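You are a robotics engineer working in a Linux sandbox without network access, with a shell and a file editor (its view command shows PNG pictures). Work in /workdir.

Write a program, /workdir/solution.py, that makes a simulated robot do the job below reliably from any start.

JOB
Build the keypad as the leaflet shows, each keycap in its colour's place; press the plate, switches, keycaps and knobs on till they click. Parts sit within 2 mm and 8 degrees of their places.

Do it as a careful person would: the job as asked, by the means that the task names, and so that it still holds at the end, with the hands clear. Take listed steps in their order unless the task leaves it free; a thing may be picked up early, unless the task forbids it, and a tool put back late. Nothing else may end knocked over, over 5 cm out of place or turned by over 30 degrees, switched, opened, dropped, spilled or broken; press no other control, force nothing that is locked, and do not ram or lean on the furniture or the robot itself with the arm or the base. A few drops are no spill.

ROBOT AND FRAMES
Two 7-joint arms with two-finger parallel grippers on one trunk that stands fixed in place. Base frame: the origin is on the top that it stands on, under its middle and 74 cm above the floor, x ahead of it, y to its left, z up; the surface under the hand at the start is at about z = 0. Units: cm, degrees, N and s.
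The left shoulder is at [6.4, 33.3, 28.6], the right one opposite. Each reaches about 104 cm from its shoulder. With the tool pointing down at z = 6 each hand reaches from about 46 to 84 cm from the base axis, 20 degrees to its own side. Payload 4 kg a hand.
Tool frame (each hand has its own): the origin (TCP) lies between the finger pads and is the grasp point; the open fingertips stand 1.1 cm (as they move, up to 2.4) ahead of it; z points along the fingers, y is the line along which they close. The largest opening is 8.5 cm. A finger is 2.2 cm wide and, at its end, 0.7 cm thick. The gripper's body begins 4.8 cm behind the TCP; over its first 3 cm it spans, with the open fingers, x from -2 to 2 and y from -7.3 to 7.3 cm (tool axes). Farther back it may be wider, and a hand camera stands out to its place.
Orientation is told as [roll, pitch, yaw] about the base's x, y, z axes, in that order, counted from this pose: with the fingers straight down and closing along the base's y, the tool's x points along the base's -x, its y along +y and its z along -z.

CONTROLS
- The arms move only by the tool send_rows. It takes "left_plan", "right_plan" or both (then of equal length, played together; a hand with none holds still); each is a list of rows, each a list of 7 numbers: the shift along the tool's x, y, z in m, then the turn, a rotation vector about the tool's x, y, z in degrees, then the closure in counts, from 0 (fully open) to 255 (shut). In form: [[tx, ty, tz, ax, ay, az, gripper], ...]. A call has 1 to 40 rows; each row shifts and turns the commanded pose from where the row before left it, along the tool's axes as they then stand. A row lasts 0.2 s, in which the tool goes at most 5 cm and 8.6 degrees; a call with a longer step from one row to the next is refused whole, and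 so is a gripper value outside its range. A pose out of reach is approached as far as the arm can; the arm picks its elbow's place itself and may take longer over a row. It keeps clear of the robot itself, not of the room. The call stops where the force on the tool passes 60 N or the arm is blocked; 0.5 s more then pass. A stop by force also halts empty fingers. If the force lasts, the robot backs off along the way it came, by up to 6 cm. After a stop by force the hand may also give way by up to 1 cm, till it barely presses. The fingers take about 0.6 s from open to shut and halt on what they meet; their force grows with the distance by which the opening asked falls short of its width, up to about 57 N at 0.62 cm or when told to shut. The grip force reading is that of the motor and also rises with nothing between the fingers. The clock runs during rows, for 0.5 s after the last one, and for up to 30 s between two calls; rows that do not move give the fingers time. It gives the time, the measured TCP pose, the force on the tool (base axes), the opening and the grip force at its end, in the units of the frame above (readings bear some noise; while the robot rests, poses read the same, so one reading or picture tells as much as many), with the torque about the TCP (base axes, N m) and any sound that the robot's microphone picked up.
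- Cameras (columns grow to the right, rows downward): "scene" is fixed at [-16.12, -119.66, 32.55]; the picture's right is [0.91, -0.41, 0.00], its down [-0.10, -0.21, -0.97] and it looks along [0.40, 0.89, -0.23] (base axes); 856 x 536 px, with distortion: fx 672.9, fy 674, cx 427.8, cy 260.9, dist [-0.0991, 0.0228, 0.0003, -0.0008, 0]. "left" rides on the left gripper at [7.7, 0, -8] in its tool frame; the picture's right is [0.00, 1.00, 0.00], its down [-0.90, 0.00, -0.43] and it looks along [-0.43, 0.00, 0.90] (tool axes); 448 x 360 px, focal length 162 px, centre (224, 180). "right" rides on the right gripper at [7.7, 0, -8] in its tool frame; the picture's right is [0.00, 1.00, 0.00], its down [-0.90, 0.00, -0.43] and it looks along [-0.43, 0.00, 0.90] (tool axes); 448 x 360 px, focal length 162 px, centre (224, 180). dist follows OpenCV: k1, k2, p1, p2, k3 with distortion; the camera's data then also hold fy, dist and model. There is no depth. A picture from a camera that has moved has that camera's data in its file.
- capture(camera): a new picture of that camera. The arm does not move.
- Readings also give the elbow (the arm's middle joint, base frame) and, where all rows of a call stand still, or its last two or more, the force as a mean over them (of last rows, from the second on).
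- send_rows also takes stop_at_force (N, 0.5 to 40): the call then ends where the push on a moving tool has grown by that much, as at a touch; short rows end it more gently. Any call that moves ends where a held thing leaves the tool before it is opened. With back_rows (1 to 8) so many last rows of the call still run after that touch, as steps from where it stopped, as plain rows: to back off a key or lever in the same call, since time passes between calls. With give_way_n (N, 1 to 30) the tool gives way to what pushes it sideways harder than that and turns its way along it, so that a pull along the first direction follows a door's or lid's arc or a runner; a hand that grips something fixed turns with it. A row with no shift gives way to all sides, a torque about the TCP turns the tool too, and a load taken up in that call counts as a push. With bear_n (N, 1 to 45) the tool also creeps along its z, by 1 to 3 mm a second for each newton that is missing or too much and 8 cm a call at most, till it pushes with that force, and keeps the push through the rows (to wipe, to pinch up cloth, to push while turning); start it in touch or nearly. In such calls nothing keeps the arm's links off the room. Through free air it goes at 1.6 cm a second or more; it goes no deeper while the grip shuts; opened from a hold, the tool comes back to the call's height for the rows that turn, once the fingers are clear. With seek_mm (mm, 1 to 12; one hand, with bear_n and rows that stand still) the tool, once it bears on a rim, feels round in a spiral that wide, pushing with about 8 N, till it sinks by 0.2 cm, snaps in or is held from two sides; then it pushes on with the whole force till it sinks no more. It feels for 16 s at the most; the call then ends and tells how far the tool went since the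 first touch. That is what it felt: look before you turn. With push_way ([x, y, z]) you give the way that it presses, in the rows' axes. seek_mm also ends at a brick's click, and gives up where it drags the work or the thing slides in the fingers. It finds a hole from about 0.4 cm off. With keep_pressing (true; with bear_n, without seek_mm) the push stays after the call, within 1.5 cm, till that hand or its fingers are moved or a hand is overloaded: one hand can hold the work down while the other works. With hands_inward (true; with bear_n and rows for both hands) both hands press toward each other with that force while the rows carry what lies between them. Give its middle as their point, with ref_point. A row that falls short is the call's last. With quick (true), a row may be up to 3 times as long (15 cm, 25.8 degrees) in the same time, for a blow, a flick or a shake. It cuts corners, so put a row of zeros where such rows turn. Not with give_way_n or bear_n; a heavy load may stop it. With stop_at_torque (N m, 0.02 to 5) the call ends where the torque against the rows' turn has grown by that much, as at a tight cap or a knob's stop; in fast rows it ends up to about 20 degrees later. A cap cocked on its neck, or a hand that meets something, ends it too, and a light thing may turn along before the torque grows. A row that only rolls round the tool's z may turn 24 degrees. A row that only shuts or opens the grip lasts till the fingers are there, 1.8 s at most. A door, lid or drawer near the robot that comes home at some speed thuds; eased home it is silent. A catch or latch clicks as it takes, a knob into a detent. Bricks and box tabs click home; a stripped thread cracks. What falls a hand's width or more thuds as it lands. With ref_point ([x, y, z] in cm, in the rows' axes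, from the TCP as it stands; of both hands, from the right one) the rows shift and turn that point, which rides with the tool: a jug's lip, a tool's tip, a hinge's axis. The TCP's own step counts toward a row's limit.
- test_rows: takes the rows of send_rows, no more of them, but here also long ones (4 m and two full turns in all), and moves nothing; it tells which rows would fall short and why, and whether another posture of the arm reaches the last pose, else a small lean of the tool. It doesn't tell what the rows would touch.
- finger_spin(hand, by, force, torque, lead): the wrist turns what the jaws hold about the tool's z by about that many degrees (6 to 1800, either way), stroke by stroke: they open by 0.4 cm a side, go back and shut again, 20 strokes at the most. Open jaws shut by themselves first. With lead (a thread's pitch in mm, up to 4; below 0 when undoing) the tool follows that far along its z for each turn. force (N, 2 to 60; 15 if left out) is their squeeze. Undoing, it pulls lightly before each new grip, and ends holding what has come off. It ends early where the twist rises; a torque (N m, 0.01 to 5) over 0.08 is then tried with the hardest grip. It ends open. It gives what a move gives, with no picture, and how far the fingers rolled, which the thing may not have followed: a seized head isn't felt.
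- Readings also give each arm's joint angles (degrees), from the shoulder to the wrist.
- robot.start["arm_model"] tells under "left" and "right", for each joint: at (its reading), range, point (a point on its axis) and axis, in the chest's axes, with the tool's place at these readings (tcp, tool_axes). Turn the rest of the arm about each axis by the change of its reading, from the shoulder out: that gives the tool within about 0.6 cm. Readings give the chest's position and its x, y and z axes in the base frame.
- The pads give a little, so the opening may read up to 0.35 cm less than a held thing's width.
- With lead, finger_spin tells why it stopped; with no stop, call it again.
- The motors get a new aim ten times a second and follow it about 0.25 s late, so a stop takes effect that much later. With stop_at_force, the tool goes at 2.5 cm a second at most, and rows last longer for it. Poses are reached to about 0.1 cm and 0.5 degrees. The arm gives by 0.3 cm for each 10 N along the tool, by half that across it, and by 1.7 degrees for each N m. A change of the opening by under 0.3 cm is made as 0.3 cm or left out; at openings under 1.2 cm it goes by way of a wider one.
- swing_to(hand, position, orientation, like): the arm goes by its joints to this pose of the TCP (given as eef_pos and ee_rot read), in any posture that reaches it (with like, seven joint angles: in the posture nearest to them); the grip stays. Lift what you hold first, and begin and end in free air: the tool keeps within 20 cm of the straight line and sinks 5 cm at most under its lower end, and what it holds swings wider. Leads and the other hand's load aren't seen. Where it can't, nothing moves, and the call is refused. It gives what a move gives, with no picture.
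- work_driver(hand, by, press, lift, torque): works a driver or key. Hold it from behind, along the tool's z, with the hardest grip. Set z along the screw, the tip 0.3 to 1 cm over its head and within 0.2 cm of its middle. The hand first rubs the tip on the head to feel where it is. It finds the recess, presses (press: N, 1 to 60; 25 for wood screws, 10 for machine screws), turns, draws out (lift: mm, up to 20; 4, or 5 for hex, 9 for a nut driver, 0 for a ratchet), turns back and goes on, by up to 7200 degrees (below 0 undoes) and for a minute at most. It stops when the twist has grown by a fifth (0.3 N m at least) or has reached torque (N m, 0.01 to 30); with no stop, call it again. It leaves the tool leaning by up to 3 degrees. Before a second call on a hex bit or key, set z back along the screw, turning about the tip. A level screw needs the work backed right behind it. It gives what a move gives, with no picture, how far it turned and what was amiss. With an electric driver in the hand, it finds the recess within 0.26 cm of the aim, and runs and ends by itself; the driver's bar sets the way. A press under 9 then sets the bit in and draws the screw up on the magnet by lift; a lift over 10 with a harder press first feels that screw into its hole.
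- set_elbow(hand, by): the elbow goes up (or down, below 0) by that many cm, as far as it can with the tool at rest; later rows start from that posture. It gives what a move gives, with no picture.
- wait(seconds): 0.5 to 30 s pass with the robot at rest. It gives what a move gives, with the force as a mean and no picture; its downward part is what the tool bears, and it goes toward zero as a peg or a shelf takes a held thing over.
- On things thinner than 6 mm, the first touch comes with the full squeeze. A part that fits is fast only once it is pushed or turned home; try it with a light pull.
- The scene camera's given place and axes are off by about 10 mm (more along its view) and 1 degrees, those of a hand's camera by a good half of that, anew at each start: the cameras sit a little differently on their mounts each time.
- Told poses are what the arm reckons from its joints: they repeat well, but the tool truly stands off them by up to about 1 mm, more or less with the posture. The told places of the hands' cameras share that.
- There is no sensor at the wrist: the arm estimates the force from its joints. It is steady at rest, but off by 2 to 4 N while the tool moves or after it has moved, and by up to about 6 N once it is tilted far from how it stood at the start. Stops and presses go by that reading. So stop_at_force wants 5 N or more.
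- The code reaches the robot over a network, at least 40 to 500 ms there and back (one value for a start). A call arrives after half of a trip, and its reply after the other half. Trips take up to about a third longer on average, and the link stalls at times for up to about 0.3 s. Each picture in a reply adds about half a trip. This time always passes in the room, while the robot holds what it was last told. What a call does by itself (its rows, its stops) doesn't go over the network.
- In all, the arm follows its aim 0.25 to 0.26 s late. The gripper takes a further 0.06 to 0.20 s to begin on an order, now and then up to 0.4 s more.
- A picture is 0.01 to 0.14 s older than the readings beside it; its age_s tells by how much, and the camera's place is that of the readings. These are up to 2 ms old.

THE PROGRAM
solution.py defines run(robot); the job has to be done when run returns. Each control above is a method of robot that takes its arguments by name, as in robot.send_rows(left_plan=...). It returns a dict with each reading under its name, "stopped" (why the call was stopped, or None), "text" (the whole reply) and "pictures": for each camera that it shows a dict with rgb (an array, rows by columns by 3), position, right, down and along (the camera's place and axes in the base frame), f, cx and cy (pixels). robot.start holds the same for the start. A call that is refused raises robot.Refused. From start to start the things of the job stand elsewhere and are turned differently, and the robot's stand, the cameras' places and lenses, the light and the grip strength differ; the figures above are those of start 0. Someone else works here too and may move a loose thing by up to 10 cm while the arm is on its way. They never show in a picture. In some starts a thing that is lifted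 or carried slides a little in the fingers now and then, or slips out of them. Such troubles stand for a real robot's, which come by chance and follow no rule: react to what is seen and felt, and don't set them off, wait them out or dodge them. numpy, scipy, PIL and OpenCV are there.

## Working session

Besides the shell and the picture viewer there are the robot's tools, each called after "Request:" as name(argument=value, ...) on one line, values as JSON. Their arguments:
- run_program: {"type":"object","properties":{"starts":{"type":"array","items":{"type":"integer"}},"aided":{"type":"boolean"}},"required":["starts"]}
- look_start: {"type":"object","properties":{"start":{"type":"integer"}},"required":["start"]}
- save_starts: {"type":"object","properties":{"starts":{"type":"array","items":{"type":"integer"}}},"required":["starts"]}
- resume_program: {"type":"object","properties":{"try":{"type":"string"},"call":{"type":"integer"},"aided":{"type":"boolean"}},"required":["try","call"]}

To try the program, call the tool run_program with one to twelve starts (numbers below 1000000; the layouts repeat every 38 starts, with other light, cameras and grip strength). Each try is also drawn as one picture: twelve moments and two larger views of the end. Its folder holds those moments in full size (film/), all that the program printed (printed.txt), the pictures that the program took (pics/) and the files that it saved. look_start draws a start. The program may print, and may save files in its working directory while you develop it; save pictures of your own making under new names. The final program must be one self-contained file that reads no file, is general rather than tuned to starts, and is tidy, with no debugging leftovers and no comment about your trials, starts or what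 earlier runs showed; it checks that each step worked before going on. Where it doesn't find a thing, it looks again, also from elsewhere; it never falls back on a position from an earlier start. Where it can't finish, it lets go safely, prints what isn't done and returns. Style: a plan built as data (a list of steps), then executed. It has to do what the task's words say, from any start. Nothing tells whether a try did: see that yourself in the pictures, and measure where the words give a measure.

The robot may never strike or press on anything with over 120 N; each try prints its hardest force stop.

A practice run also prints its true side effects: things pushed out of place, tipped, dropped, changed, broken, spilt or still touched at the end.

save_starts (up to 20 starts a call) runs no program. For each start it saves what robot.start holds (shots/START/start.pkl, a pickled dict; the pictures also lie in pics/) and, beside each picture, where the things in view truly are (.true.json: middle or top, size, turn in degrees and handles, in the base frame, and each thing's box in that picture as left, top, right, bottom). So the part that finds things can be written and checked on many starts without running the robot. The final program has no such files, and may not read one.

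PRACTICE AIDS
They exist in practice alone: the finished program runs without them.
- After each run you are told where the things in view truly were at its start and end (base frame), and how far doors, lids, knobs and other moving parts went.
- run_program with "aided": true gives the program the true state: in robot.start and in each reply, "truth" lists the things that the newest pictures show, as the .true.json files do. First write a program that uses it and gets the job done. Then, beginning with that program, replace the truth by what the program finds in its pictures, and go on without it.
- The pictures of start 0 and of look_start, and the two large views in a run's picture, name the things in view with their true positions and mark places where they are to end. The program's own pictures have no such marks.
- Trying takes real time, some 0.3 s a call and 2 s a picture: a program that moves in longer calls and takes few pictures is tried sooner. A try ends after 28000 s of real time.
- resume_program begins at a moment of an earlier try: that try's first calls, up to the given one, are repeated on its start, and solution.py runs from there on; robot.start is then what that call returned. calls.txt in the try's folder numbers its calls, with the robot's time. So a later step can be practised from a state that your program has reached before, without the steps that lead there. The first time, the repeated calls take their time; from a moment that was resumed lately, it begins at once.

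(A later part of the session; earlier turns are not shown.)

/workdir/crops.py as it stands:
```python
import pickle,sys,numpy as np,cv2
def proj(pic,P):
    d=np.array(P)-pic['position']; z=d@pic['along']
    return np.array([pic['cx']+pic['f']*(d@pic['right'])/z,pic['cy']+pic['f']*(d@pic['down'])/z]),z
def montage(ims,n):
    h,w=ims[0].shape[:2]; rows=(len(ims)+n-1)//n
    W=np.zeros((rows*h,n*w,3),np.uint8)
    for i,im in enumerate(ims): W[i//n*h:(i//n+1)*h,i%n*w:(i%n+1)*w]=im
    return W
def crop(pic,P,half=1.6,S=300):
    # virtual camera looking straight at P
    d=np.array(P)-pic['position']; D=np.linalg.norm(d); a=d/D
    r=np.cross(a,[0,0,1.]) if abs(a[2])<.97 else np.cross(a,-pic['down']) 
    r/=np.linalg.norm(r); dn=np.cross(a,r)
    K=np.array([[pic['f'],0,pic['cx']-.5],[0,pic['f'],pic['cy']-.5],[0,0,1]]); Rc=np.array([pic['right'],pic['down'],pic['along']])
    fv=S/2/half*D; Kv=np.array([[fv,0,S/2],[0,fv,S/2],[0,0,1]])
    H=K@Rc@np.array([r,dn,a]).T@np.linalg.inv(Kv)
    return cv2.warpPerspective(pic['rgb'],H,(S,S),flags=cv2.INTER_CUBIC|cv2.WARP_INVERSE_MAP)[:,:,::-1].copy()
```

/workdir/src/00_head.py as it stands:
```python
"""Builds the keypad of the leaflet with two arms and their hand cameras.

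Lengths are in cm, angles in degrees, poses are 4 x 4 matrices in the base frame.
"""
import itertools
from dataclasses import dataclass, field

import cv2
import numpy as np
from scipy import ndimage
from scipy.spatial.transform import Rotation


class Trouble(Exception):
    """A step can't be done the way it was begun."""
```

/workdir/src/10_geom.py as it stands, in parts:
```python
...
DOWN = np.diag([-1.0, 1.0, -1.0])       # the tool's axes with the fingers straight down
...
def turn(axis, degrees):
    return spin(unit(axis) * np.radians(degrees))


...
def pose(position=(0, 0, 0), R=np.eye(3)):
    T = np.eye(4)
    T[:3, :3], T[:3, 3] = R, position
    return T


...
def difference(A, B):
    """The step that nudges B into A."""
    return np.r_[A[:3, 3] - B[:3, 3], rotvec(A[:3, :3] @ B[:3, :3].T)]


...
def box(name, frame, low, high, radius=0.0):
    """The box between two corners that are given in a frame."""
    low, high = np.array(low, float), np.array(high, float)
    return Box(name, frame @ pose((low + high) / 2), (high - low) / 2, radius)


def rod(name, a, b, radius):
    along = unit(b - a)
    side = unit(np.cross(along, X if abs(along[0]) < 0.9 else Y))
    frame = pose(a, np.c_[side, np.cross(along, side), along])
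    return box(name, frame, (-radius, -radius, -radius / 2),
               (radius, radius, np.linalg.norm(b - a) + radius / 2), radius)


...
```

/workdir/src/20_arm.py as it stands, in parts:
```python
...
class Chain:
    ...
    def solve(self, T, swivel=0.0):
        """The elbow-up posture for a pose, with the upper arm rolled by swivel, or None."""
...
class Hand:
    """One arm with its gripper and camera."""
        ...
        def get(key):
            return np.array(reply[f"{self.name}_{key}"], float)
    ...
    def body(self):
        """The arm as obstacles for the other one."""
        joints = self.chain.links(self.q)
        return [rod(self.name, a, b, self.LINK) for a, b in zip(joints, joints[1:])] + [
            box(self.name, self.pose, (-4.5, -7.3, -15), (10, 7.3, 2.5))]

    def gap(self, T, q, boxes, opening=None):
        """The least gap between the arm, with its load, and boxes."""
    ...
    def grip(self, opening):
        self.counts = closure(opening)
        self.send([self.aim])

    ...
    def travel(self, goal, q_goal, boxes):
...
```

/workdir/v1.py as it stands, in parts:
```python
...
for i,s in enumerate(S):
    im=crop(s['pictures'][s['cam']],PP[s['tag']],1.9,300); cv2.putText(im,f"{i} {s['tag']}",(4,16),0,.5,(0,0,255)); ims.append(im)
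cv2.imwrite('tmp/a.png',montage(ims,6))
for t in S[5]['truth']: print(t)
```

```bash
cd /workdir; cat > src/x_env.py <<'E'
import pickle, time
CAM_P=np.array([7.7,0,-8.])
def facing(yaw,tilt=0,side=0):
    return turn(Z,yaw)@turn(Y,-tilt)@turn(X,side)@DOWN
def view(P,yaw,tilt,dist,beta=12,side=0):
    R=facing(yaw,tilt,side); ray=R@turn(Y,beta-25.5)@Z
    return pose(np.array(P)-dist*ray-R@CAM_P,R)
def env(dy=0):
    I=np.eye(4); K=pose((0,dy,0))
    return [box('table',I,(-10,-110,-5),(56,100,0)),box('board',K,(16,-75,0),(35,-11,3)),
      box('pcb',K,(29,-42,0),(33.6,-19,4.9)),
      box('leaflet',K@pose((35.5,-43,0),turn(Y,33)),(-0.5,-23,0),(6,23,32)),
      box('back',I,(52,-75,0),(60,100,37)),box('sign',K,(45,8,0),(52,45,45)),box('motors',K,(10,4,0),(45,60,8)),
      box('feeder',K,(15.5,-92,0),(31,-79.4,7.7)),
      box('rbase',pose((6,-33,0)),(-5,-5,0),(5,5,34),5),box('lbase',pose((6,33,0)),(-5,-5,0),(5,5,34),5),
      box('post',I,(-13,-6.5,0),(7.5,6.5,13)),rod('pole',np.array([0,0,12.]),np.array([-16,0,80.]),2.5)]
class Lab:
    def __init__(s,robot):
        s.r=robot; s.h={n:Hand(robot,n) for n in('left','right')}; s.shots=[]
        t=[x for x in robot.start['truth'] if x['name']=='keypad circuit board'][0]
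        s.dy=t['centre'][1]+30.4; s.env=env(s.dy)
    def boxes(s,n): return s.env+s.h['left' if n=='right' else 'right'].body()
    def go(s,n,T,quiet=False,sw=(0,20,-20,40,-40),margin=0.5):
        h=s.h[n]; B=s.boxes(n)
        for w in sw:
            q=h.chain.solve(T,w)
            if q is None or h.gap(T,q,B)<margin: continue
            try: h.travel(T,q,B)
            except Trouble as e: print('trouble',e); return False
            if not quiet: print(n,'t',h.reply['t'],np.round(T[:3,3],1),'err',np.round(difference(h.pose,T)*[1,1,1,57,57,57],2),'dq',np.round(np.degrees(h.q-q)))
            return True
        print('no posture',n,np.round(T[:3,3],1)); return False
    def snap(s,n,tag='',cam=None):
        r=s.r.capture(camera=cam or n); h=s.h[n]
        s.shots.append({'tag':tag,'cam':cam or n,'pic':r['pictures'][cam or n],'truth':r.get('truth'),'pose':h.pose,'aim':h.aim,'q':h.q,'opening':h.opening,'poses':{k:v.pose for k,v in s.h.items()}})
    def save(s): pickle.dump(s.shots,open('shots.pkl','wb'))
E
cat > src/x3.py <<'E'
def run(robot):
    t0=time.time()
    L=Lab(robot); dy=L.dy
    L.go('left',pose((32,10,28),facing(-90-45)))
    n='right'
    for y in (-76,-63,-50,-37,-24):
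        for x,yaw,tilt,d in ((30,180,5,21),(17,180,15,20)):
            if L.go(n,view((x,y+dy,1),yaw,tilt,d)): L.snap(n,'survey')
    for P,yaw,tilt,d in (((31.3,-30,2.4),90,0,16),((31.3,-32,2.4),270,0,16),((31.3,-30,2.4),135,20,14),((31.3,-30,2.4),225,20,14),((31.3,-32,2.4),45,-15,15),((31.3,-32,2.4),315,-15,15),((31.3,-34,2.4),90,25,13),((31.3,-28,2.4),270,25,13),
         ((31.3,-55,2.4),90,0,15),((31.3,-55,2.4),270,0,15),((31.3,-55,2.4),0,0,15),((21.7,-43,2),180,20,14),((21.7,-50,2),90,15,12),((21.7,-50,2),270,-20,11),((21.7,-37,2),180,30,11),((21.7,-37,2),270,-25,12),((26,-60,2),0,40,11),((26,-55,2),60,45,10),((24,-54,2),90,45,8)):
        if L.go(n,view(np.array(P)+(0,dy,0),yaw,tilt,d)): L.snap(n,'cal')
    L.go(n,view((24,-66+dy,1),90,0,16))
    for w in (8.5,6,4.6,3,2,1.5,0):
        L.h[n].grip(w); print(w,L.h[n].counts,L.h[n].opening,L.h[n].reply['right_grip_force']); L.snap(n,'fingers')
    L.h[n].grip(8.5)
    L.go(n,pose((20,-68,25),facing(90)))
    n='left'
    for y in (-5,-18,-31):
        for x,yaw,tilt,d in ((32,0,0,21),(19,0,-10,20),(25,180,0,20)):
            if L.go(n,view((x,y+dy,1),yaw,tilt,d)): L.snap(n,'survey')
    for P,yaw,tilt,d in (((31.3,-30,2.4),90,0,16),((31.3,-32,2.4),-60,0,16),((31.3,-30,2.4),0,0,15),((31.3,-30,2.4),180,0,17),((31.3,-32,2.4),45,-15,15),((31.3,-30,2.4),-45,25,13),((31.3,-28,2.4),90,-25,13),((31.3,-28,2.4),0,35,11),((21.7,-37,2),90,-15,12)):
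        if L.go(n,view(np.array(P)+(0,dy,0),yaw,tilt,d)): L.snap(n,'cal')
    L.go(n,view((20,-8+dy,1),0,0,16))
    for w in (8.5,3,0):
        L.h[n].grip(w); print(w,L.h[n].counts,L.h[n].opening); L.snap(n,'fingers')
    L.h[n].grip(3)
    # the hands look at each other
    L.go('left',pose((30,-22,20),facing(0)))
    for yaw in (0,90,180):
        L.go('left',pose((30,-22,20),facing(yaw)))
        if L.go('right',view((30,-22,26),90,55,25,beta=10)): L.snap('right','other')
    L.save(); print('real',time.time()-t0)
E
cat > mk.sh <<'E'
#!/bin/bash
cd /workdir; cat "$@" > solution.py; python3 -m py_compile solution.py
E
chmod +x mk.sh; ./mk.sh src/00_head.py src/10_geom.py src/20_arm.py src/x_env.py src/x3.py
```

```text
(no output)
```

Request:
run_program(starts=[0,19], aided=true)

```text
start 0: the program ran to its end; ended at 265 s after 117 calls; force stops 0; side effects: none; picture: runs/006_start0/film.png
truly, at the start (base frame, cm): keypad circuit board middle [31.3, -30.4, 3.5], turned -90.0 degrees; switch plate middle [31.3, -55.6, 2.5], turned -90.0 degrees; key switch middle [22.6, -8.4, 0.9], turned 20.0 degrees; key switch middle [18.9, -29.4, 1.9], turned -61.0 degrees; key switch middle [33.1, -15.6, 1.9], turned 161.0 degrees; key switch middle [26.3, -18.1, 1.9], turned -70.0 degrees; square keycap middle [16.5, -49.7, 1.6], turned -68.0 degrees; square keycap middle [14.2, -68.0, 0.9], turned 16.0 degrees; square keycap middle [27.2, -66.4, 1.6], turned -36.0 degrees; square keycap middle [28.3, -41.0, 1.6], turned 159.0 degrees; square keycap middle [16.6, -45.6, 1.6], turned 161.0 degrees; square keycap middle [16.7, -73.8, 1.6], turned 13.0 degrees; encoder knob middle [32.2, -9.3, 0.9], turned 77.0 degrees; encoder knob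 middle [23.9, -76.8, 1.0], turned -179.0 degrees; keypad leaflet middle [45.4, -43.7, 13.3], turned -90.0 degrees; badge tin middle [27.0, -3.0, 0.9], turned -100.0 degrees
truly, at the end (base frame, cm): keypad circuit board middle [31.3, -30.4, 3.5], turned -90.0 degrees; switch plate middle [31.3, -55.6, 2.5], turned -90.0 degrees; key switch middle [22.6, -8.4, 0.9], turned 20.0 degrees; key switch middle [18.9, -29.4, 1.9], turned -61.0 degrees; key switch middle [33.1, -15.6, 1.9], turned 161.0 degrees; key switch middle [12.5, -9.3, 0.7], turned -163.0 degrees; key switch middle [26.3, -18.1, 1.9], turned -70.0 degrees; key switch middle [13.1, -16.8, 0.7], turned 43.0 degrees; square keycap middle [16.5, -49.7, 1.6], turned -68.0 degrees; square keycap middle [14.2, -68.0, 0.9], turned 16.0 degrees; square keycap middle [27.2, -66.4, 1.6], turned -36.0 degrees; square keycap middle [28.3, -41.0, 1.6], turned 159.0 degrees; square keycap middle [16.6, -45.6, 1.6], turned 161.0 degrees; square keycap middle [16.7, -73.8, 1.6], turned 13.0 degrees; encoder knob middle [32.2, -9.3, 0.9], turned 77.0 degrees; badge tin middle [27.0, -3.0, 0.9], turned -100.0 degrees
.02  0.    0.1  -0.1   0.08] dq [ -9.   1. -13.  -0.   9.  -1.  -8.]
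left t 173.7 [22.  -5.  12.4] err [ 0.06  0.04 -0.05 -0.1   0.2   0.  ] dq [ 28.   4.  40.   1. -27.   4.  26.]
left t 181.8 [ 34.8 -18.   13.4] err [ 0.05  0.03 -0.08  0.2   0.    0.1 ] dq [-5.  1. -9. -1.  7.  0. -5.]
left t 183.9 [ 24.  -18.   11.7] err [ 0.06  0.   -0.01  0.    0.1  -0.1 ] dq [ -7.   1. -13.  -0.  10.  -0.  -7.]
left t 190.4 [ 22.  -18.   12.4] err [ 0.02  0.09 -0.04 -0.2  -0.2  -0.  ] dq [ 21.   3.  37.   1. -28.   4.  22.]
left t 198.1 [ 34.8 -31.   13.4] err [-0.02  0.05 -0.05  0.1   0.    0.  ] dq [-0.  0. -2. -0.  2.  0. -0.]
left t 200.6 [ 24.  -31.   11.7] err [ 0.07  0.05  0.   -0.1  -0.2   0.22] dq [-1. -0. -5.  1.  4. -1. -2.]
left t 207.0 [ 22.  -31.   12.4] err [ 0.13  0.03 -0.08  0.1   0.1   0.2 ] dq [ 11.   2.  32.   1. -27.   3.  12.]
left t 211.6 [ 31.3 -26.   10. ] err [ 0.09  0.05 -0.04  0.1  -0.1   0.2 ] dq [  5.   0.  13.   0. -11.   1.   6.]
no posture left [ 33.3 -35.4  10. ]
left t 216.6 [ 35.5 -30.    9. ] err [ 0.12  0.07 -0.03  0.   -0.2   0.3 ] dq [-1. -0. -5.  0.  4. -0. -2.]
left t 223.0 [ 27.6 -30.   10.9] err [ 0.1   0.06  0.02 -0.4  -0.1  -0.  ] dq [  9.   1.  27.   2. -24.   1.  11.]
no posture left [ 35.4 -27.9   7.7]
left t 234.5 [ 32.9 -31.6   8.6] err [ 0.15  0.03  0.02 -0.19  0.19  0.17] dq [ -6.   1. -12.  -0.  15.   3. -10.]
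no posture left [ 31.3 -21.8   4.6]
left t 238.1 [ 34.  -28.    7.6] err [ 0.14  0.09 -0.05 -0.16 -0.2   0.28] dq [ 5.  0. 10.  0. -9. -3.  4.]
no posture left [ 21.7 -31.3   4.3]
left t 241.6 [24.  -8.   8.6] err [ 0.12  0.07 -0.02 -0.3   0.2   0.2 ] dq [ -9.   1. -13.  -0.  11.   0. -10.]
8.5 0 8.51
3 171 2.77
0 255 0.0
left t 249.2 [ 30. -22.  20.] err [0.14 0.13 0.01 0.2  0.   0.3 ] dq [ -6.   1. -13.  -0.   9.   1.  -6.]
left t 250.1 [ 30. -22.  20.] err [0.14 0.13 0.02 0.2  0.   0.3 ] dq [ -6.   1. -13.  -0.   9.   1.  -6.]
right t 254.3 [ 30.  -34.6  36.1] err [ 0.   -0.09  0.01 -0.2   0.11  0.06] dq [-10.   1. -12.  -1.   1.  -2.  -3.]
left t 259.1 [ 30. -22.  20.] err [ 0.12  0.07 -0.02 -0.1  -0.1   0.1 ] dq [ 3. -0.  7.  1. -5. -0.  3.]
right t 260.0 [ 30.  -34.6  36.1] err [ 0.   -0.1   0.01 -0.2   0.11  0.06] dq [-10.   1. -12.  -1.   1.  -2.  -3.]
left t 264.0 [ 30. -22.  20.] err [ 0.12  0.12  0.02 -0.2   0.    0.  ] dq [ 13.   1.  29.   1. -21.   2.  13.]
right t 264.9 [ 30.  -34.6  36.1] err [ 0.   -0.1   0.01 -0.2   0.11  0.06] dq [-10.   1. -12.  -1.   1.  -2.  -3.]
real 234.09899759292603

start 19: the program ran to its end; ended at 242 s after 112 calls; force stops 0; side effects: none; picture: runs/006_start19/film.png
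truly, at the start (base frame, cm): keypad circuit board middle [31.3, -30.4, 3.5], turned -90.0 degrees; switch plate middle [31.3, -55.6, 2.5], turned -90.0 degrees; key switch middle [14.8, -47.3, 0.8], turned 1.0 degrees; key switch middle [26.3, -6.3, 0.8], turned 94.0 degrees; key switch middle [20.7, -21.1, 1.8], turned -72.0 degrees; key switch middle [14.6, -19.4, 0.8], turned 4.0 degrees; key switch middle [14.2, -25.4, 0.8], turned -120.0 degrees; key switch middle [13.9, -50.4, 0.7], turned 62.0 degrees; square keycap middle [20.1, -70.3, 1.6], turned 162.0 degrees; square keycap middle [14.0, -71.2, 0.9], turned -167.0 degrees; square keycap middle [13.2, -56.2, 0.6], turned -85.0 degrees; square keycap middle [22.2, -76.8, 0.6], turned -39.0 degrees; square keycap middle [28.2, -59.7, 1.6], turned -90.0 degrees; square keycap middle [22.4, -63.7, 1.6], turned 31.0 degrees; encoder knob middle [31.0, -9.8, 0.9], turned -7.0 degrees; encoder knob middle [28.5, -74.4, 1.9], turned -72.0 degrees
truly, at the end (base frame, cm): keypad circuit board middle [31.3, -30.4, 3.5], turned -90.0 degrees; switch plate middle [31.3, -55.6, 2.5], turned -90.0 degrees; key switch middle [14.8, -47.3, 0.8], turned 1.0 degrees; key switch middle [26.3, -6.3, 0.8], turned 94.0 degrees; key switch middle [20.7, -21.1, 1.8], turned -72.0 degrees; key switch middle [14.6, -19.4, 0.8], turned 4.0 degrees; key switch middle [14.2, -25.4, 0.8], turned -120.0 degrees; key switch middle [13.9, -50.4, 0.7], turned 62.0 degrees; square keycap middle [20.1, -70.3, 1.6], turned 162.0 degrees; square keycap middle [14.0, -71.2, 0.9], turned -167.0 degrees; square keycap middle [13.2, -56.2, 0.6], turned -85.0 degrees; square keycap middle [28.2, -59.7, 1.6], turned -90.0 degrees; square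 keycap middle [22.4, -63.7, 1.6], turned 31.0 degrees; encoder knob middle [31.0, -9.8, 0.9], turned -7.0 degrees; badge tin middle [27.0, -3.0, 0.9], turned -100.0 degrees; keypad leaflet middle [45.0, -43.0, 13.3], turned -90.0 degrees
  0.04  0.01  0.1   0.    0.08] dq [ 1.  0.  1. -0. -0.  0.  0.]
left t 147.2 [22.  -5.  12.4] err [ 0.    0.    0.01 -0.2  -0.1  -0.1 ] dq [ 37.   8.  54.   2. -36.   9.  36.]
left t 155.0 [ 34.8 -18.   13.4] err [-0.03  0.01  0.02  0.3   0.1  -0.  ] dq [ 2.  0.  3. -0. -2.  1.  2.]
left t 157.2 [ 24.  -18.   11.7] err [-0.03  0.02  0.04  0.1  -0.1   0.08] dq [-1. -0. -1.  0.  1. -0. -1.]
left t 164.0 [ 22.  -18.   12.4] err [-0.02  0.05  0.05  0.    0.    0.  ] dq [ 27.   7.  48.   1. -37.   9.  28.]
left t 171.6 [ 34.8 -31.   13.4] err [-0.02  0.   -0.03  0.   -0.2   0.  ] dq [ 2. -0.  9.  1. -8. -0.  2.]
left t 174.0 [ 24.  -31.   11.7] err [-0.03  0.03  0.01  0.1   0.1   0.18] dq [ 1. -0.  3.  0. -3.  0.  1.]
left t 180.7 [ 22.  -31.   12.4] err [ 0.03  0.08  0.01 -0.3   0.    0.  ] dq [ 13.   3.  40.   2. -34.   4.  16.]
left t 185.6 [ 31.3 -26.   10. ] err [-0.06  0.04  0.   -0.2   0.1  -0.2 ] dq [  9.   1.  22.   1. -20.   1.  11.]
no posture left [ 33.3 -35.4  10. ]
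left t 190.5 [ 35.5 -30.    9. ] err [-0.02  0.06 -0.03 -0.1   0.2   0.2 ] dq [ 1. -0.  4.  0. -4. -0.  1.]
left t 197.3 [ 27.6 -30.   10.9] err [-0.07  0.01  0.02 -0.1   0.    0.  ] dq [ 12.   2.  37.   2. -32.   4.  14.]
no posture left [ 35.4 -27.9   7.7]
left t 208.6 [ 32.9 -31.6   8.6] err [-0.05  0.01  0.06  0.07  0.07  0.2 ] dq [-2.  0. -5. -0.  6.  1. -4.]
no posture left [ 31.3 -21.8   4.6]
left t 212.9 [ 34.  -28.    7.6] err [-0.09  0.05 -0.04 -0.08 -0.2  -0.06] dq [  6.   0.  13.   1. -12.  -4.   6.]
no posture left [ 21.7 -31.3   4.3]
left t 216.7 [24.  -8.   8.6] err [-0.12  0.09 -0.05  0.1  -0.2  -0.2 ] dq [ -6.   1. -10.   0.   9.   0.  -8.]
8.5 0 8.52
3 171 2.84
0 255 0.0
left t 225.5 [ 30. -22.  20.] err [-0.11  0.06 -0.07 -0.2   0.   -0.1 ] dq [ -4.   0. -10.   0.   7.  -0.  -4.]
left t 226.4 [ 30. -22.  20.] err [-0.11  0.07 -0.06 -0.2   0.   -0.1 ] dq [ -4.   0. -10.   0.   7.  -0.  -4.]
right t 230.8 [ 30.  -34.6  36.1] err [-0.01  0.04  0.07 -0.1  -0.06 -0.18] dq [-17.   1. -21.  -0.   1.  -3.  -5.]
left t 235.9 [ 30. -22.  20.] err [-0.06  0.08 -0.01 -0.1   0.2  -0.1 ] dq [ 5. -0. 10.  1. -8.  0.  5.]
right t 236.8 [ 30.  -34.6  36.1] err [-0.02  0.04  0.06 -0.1  -0.06 -0.18] dq [-17.   1. -21.  -0.   1.  -3.  -4.]
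left t 241.0 [ 30. -22.  20.] err [-0.05  0.04  0.   -0.1   0.1   0.  ] dq [ 14.   2.  30.   1. -22.   2.  13.]
right t 241.9 [ 30.  -34.6  36.1] err [-0.02  0.03  0.06 -0.1  -0.06 -0.18] dq [-17.   1. -21.  -0.   1.  -3.  -4.]
real 213.9410319328308
```

```bash
cd /workdir; grep -v ' err ' runs/006_start0/printed.txt | cut -c1-200; grep right runs/006_start0/printed.txt | grep ' err ' | sed -n '1,24p' | cut -c1-150; cat > v2.py <<'E'
from crops import *
S=pickle.load(open('runs/006_start0/shots.pkl','rb'))
print([(i,s['tag']) for i,s in enumerate(S)][-8:])
ims=[]
for i,s in enumerate(S):
    im=s['pic']['rgb'][:,:,::-1].copy(); cv2.putText(im,f"{i} {s['tag']}",(4,350),0,.5,(0,0,255)); ims.append(im)
cv2.imwrite('tmp/a.png',montage([cv2.resize(i,None,fx=2,fy=2,interpolation=cv2.INTER_CUBIC)[100:620,150:750] for i in ims[-3:]]+[cv2.resize(ims[i],None,fx=2,fy=2,interpolation=cv2.INTER_CUBIC)[200:720,150:750] for i,s in enumerate(S) if s['tag']=='fingers' and s['cam']=='right'][0:7:3],3))
E
python3 v2.py
```

```text
no posture right [ 17.  -37.   12.8]
no posture right [ 35.4 -27.9   7.7]
no posture right [ 35.4 -36.1   7.7]
no posture right [ 21.7 -55.7   2.8]
no posture right [ 21.7 -43.    3.3]
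8.5 0 8.51 0.1
6 83 5.74 0.0
4.6 125 4.33 0.0
3 171 2.85 0.1
2 199 1.85 0.1
1.5 213 1.44 0.1
0 255 0.0 41.1
no posture left [ 33.3 -35.4  10. ]
no posture left [ 35.4 -27.9   7.7]
no posture left [ 31.3 -21.8   4.6]
no posture left [ 21.7 -31.3   4.3]
8.5 0 8.51
3 171 2.77
0 255 0.0
real 234.09899759292603
right t 17.4 [ 28.3 -76.   13.6] err [-0.02  0.    0.05  0.1   0.2  -0.01] dq [ 0.  0.  0. -0. -0.  0.  0.]
right t 19.7 [ 17.  -76.   12.8] err [-0.02  0.01  0.06 -0.19 -0.    0.05] dq [ 4. -0.  6.  0. -4. -1.  3.]
right t 22.2 [ 28.3 -63.   13.6] err [-0.03  0.04  0.03  0.    0.3  -0.1 ] dq [ 0.  0. -0. -0.  0.  0. -1.]
right t 24.4 [ 17.  -63.   12.8] err [-0.01  0.07  0.01 -0.19  0.1   0.05] dq [ 5. -0.  6.  0. -2. -1.  3.]
right t 27.3 [ 28.3 -50.   13.6] err [-0.02  0.   -0.04 -0.1  -0.1  -0.19] dq [-2.  0. -3.  0.  1. -0. -1.]
right t 29.5 [ 17.  -50.   12.8] err [-0.    0.    0.01 -0.1   0.    0.03] dq [ 2. -0.  3.  0. -1. -0.  1.]
right t 32.2 [ 28.3 -37.   13.6] err [ 0.01  0.01  0.02 -0.1   0.   -0.09] dq [-8.  0. -9. -0.  2.  0. -3.]
right t 34.5 [ 28.3 -24.   13.6] err [ 0.01  0.01  0.02 -0.1   0.   -0.09] dq [-15.   1. -18.  -1.   5.   0.  -7.]
right t 36.8 [ 17.  -24.   12.8] err [ 0.03  0.01 -0.01  0.1  -0.2  -0.03] dq [-1. -0. -1.  0.  0. -0. -0.]
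right t 41.6 [ 31.3 -26.   10. ] err [ 0.01 -0.02 -0.06 -0.1   0.2   0.3 ] dq [ 3.  0.  4. -0. -2.  0.  3.]
right t 48.5 [ 31.3 -36.   10. ] err [-0.02 -0.02 -0.02  0.1  -0.2  -0.2 ] dq [-37.   7. -46.  -1.  32.   5. -36.]
right t 56.6 [ 29.7 -28.4   9.2] err [-0.   -0.07  0.01  0.13 -0.13  0.23] dq [-12.   1. -16.  -0.   9.  -2. -10.]
right t 62.1 [ 29.7 -31.6   9.2] err [ 0.01 -0.06 -0.08  0.13  0.13  0.13] dq [-20.   3. -27.  -1.  14.   4. -16.]
right t 69.1 [ 31.3 -31.7   8.6] err [-0.06 -0.06 -0.04  0.2   0.09 -0.06] dq [-11.   1. -14.  -0.   8.  -4.  -9.]
right t 76.9 [ 31.3 -30.3   8.6] err [-0.08  0.01 -0.02  0.1   0.09  0.06] dq [-24.   4. -32.  -1.  14.  11. -17.]
right t 84.7 [ 31.3 -50.8   9. ] err [ 0.   -0.03  0.    0.    0.1  -0.  ] dq [ 4.  0.  4. -0. -3.  0.  3.]
right t 91.1 [ 31.3 -59.2   9. ] err [-0.05 -0.09 -0.02  0.    0.    0.2 ] dq [-33.   9. -47.  -1.  39.   9. -39.]
right t 104.0 [ 35.5 -55.    9. ] err [-0.09 -0.05 -0.05  0.1   0.    0.1 ] dq [ 18.   1.  25.   1. -20.   2.  20.]
right t 110.8 [ 19.5 -43.    8.8] err [-0.04 -0.06 -0.05 -0.09  0.   -0.07] dq [-16.   2. -20.  -1.  10.   2. -13.]
right t 115.6 [ 21.7 -46.2   6.8] err [-0.01 -0.05 -0.03 -0.2   0.19  0.25] dq [-4.  0. -6. -0.  5. -1. -5.]
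right t 120.9 [ 18.6 -37.    6.9] err [-0.06 -0.11 -0.02 -0.17  0.1  -0.2 ] dq [-15.   2. -20.  -1.  13.   2. -17.]
right t 131.9 [ 28.2 -60.    7.4] err [-0.02 -0.12 -0.   -0.    0.    0.1 ] dq [-14.   2. -19.  -1.   0. -12.  -0.]
right t 135.6 [ 27.3 -52.8   7. ] err [ 0.   -0.18  0.01  0.09 -0.05  0.1 ] dq [ -7.   1. -10.  -1.   6.  -3.  -7.]
right t 138.3 [ 24.  -49.7   6. ] err [ 0.04 -0.15 -0.06 -0.1  -0.21 -0.21] dq [ -7.   1. -10.  -0.   6.  -2.  -7.]
[(43, 'cal'), (44, 'cal'), (45, 'fingers'), (46, 'fingers'), (47, 'fingers'), (48, 'other'), (49, 'other'), (50, 'other')]
```

View /workdir/tmp/a.png

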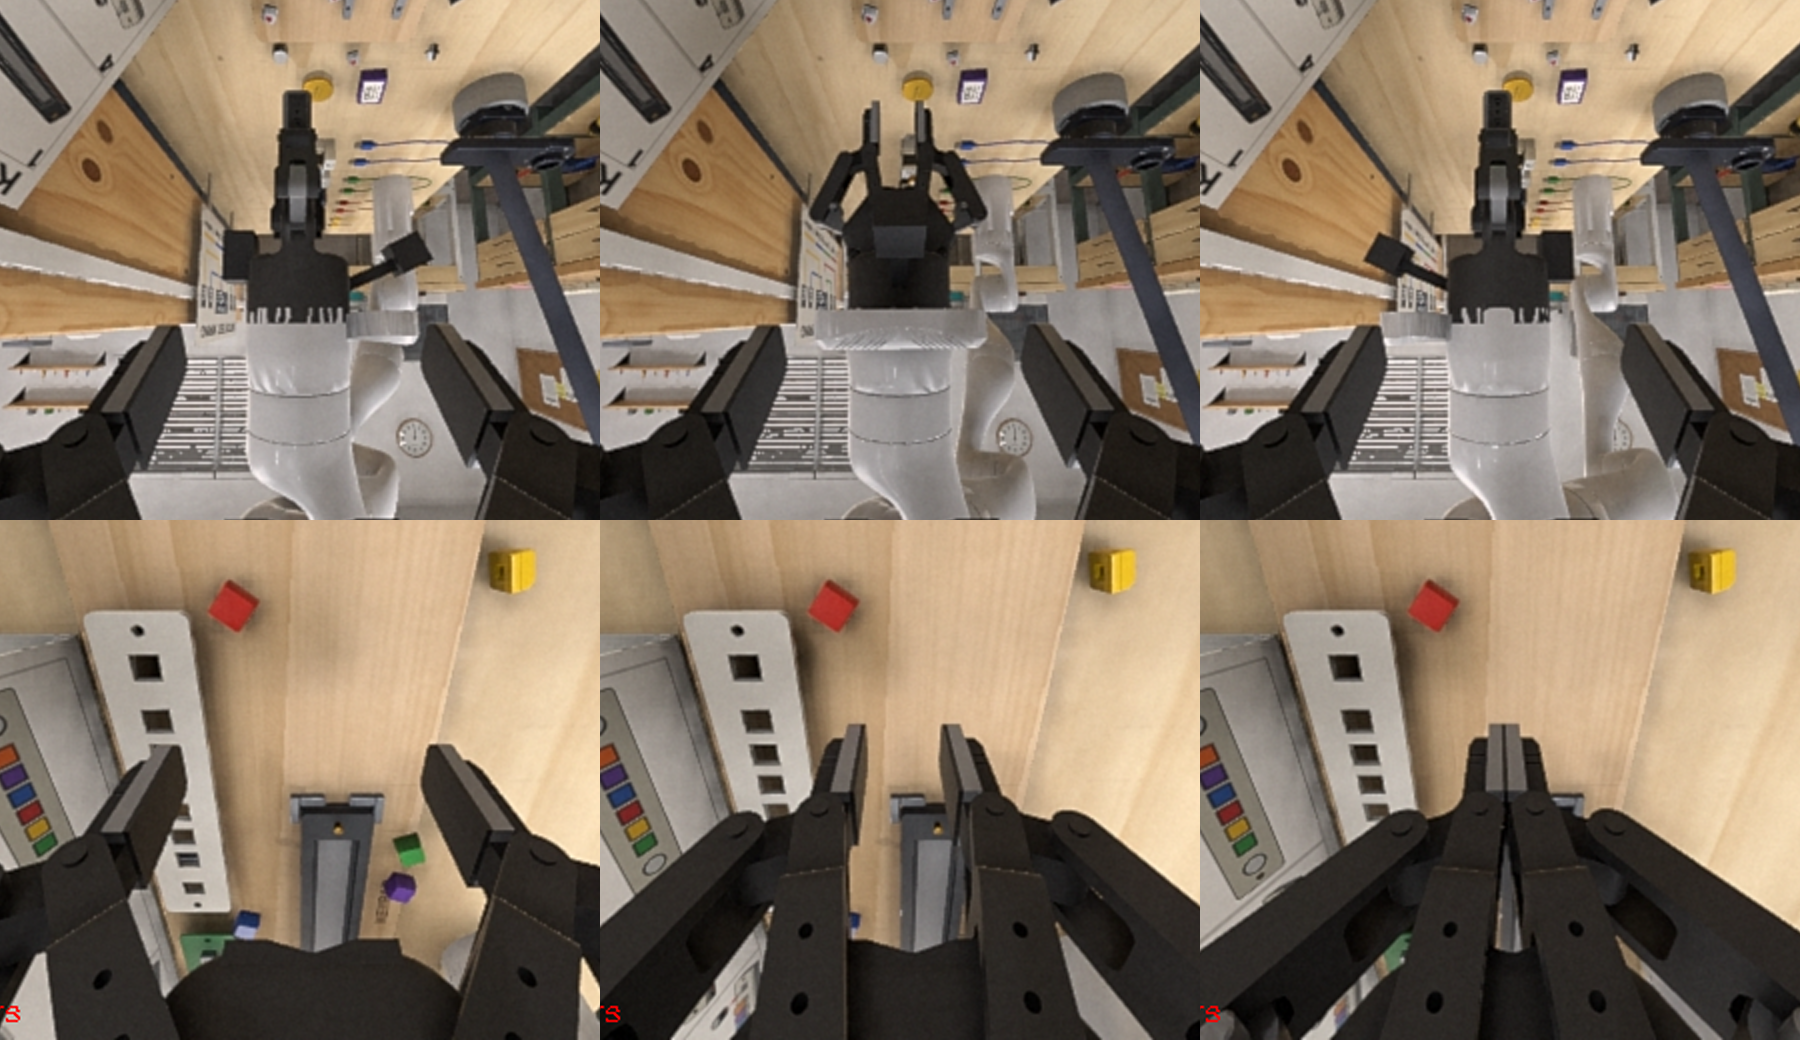

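```bash
cd /workdir
cat > v3.py <<'E'
from crops import *
S=pickle.load(open('runs/006_start0/shots.pkl','rb'))
def ortho(pic,x0,x1,y0,y1,z,s):
    K=np.array([[pic['f'],0,pic['cx']-.5],[0,pic['f'],pic['cy']-.5],[0,0,1]]); Rc=np.array([pic['right'],pic['down'],pic['along']])
    H=K@Rc@np.c_[[0,-1/s,0],[-1/s,0,0],np.array([x1,y1,z])-pic['position']]
    return cv2.warpPerspective(pic['rgb'],H,(int((y1-y0)*s),int((x1-x0)*s)),flags=cv2.INTER_CUBIC|cv2.WARP_INVERSE_MAP)[:,:,::-1].copy()
for i,s in enumerate(S):
    if s['tag']=='cal': print(i,s['pic']['position'],end='; ')
ims=[ortho(S[i]['pic'],x-3.3,x+3.3,y-13,y+13,z,60) for i,x,y,z in ((11,31.3,-30.4,2.36),(17,31.3,-55.6,2.7),(18,21.7,-43,2.0),(23,21.7,-43,2.0))]
cv2.imwrite('tmp/a.png',montage(ims,1))
E
python3 v3.py
```

```text
9 [ 31.35 -33.76  17.97]; 10 [ 31.24 -28.29  18.02]; 11 [ 36.73 -35.5   14.15]; 12 [ 36.73 -24.59  14.05]; 13 [ 31.2  -42.14  12.57]; 14 [ 31.19 -19.94  12.65]; 15 [ 31.31 -58.52  17.07]; 16 [ 31.18 -51.6   17.05]; 17 [ 27.68 -55.07  17.02]; 18 [ 29.37 -43.05  13.7 ]; 19 [ 21.71 -55.75  12.61]; 20 [ 29.18 -37.13   9.98]; 21 [ 17.12 -60.14   8.6 ]; 22 [ 21.7  -62.58   7.28]; 23 [ 23.96 -60.97   6.23]; 40 [ 31.47 -33.75  17.82]; 41 [ 27.96 -30.01  16.85]; 42 [ 35.41 -29.94  18.86]; 43 [ 25.79 -24.32  12.48]; 44 [ 23.27 -28.04   9.52]; Traceback (most recent call last):
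  File "/workdir/v3.py", line 10, in <module>
    cv2.imwrite('tmp/a.png',montage(ims,1))
                            ~~~~~~~^^^^^^^
  File "/workdir/crops.py", line 8, in montage
    for i,im in enumerate(ims): W[i//n*h:(i//n+1)*h,i%n*w:(i%n+1)*w]=im
                                ~^^^^^^^^^^^^^^^^^^^^^^^^^^^^^^^^^^^
ValueError: could not broadcast input array from shape (396,1559,3) into shape (396,1560,3)
```

View /workdir/tmp/a.png

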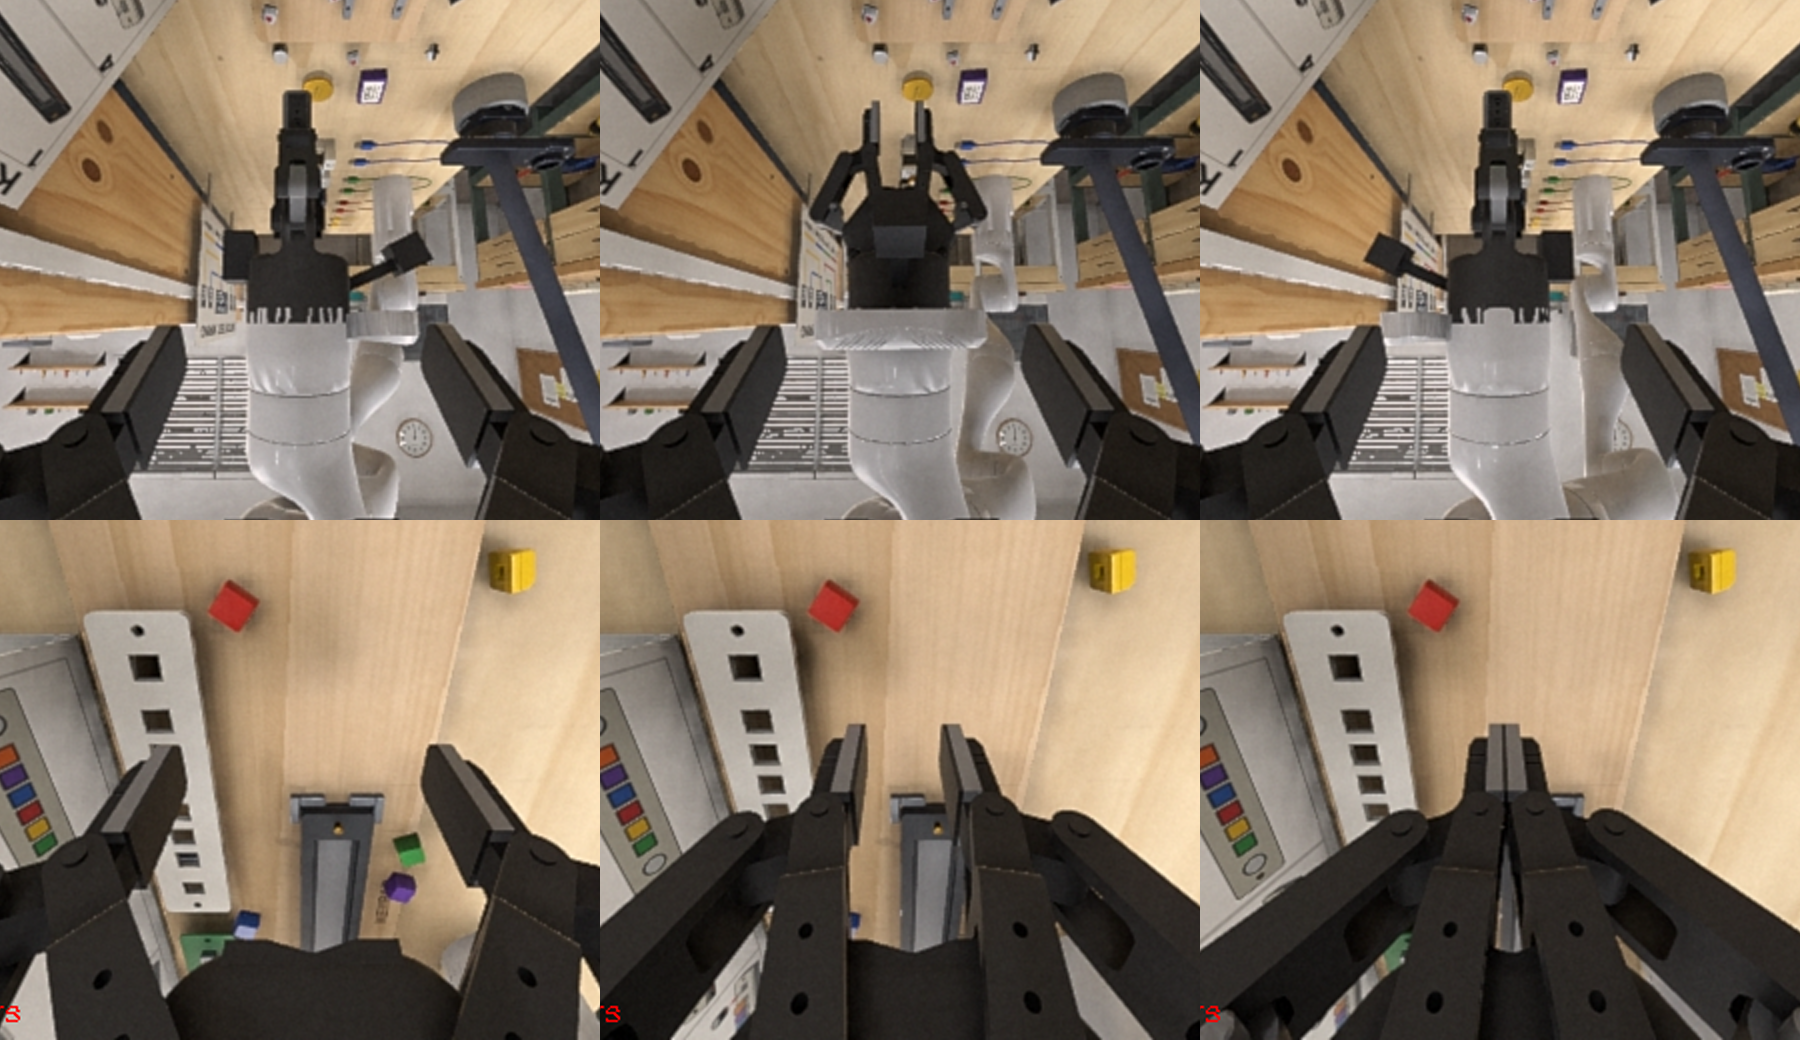

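```bash
cd /workdir; sed -i 's/int((y1-y0)\*s),int((x1-x0)\*s)/round((y1-y0)*s),round((x1-x0)*s)/' v3.py; python3 v3.py >/dev/null && echo ok
```

```text
ok
```

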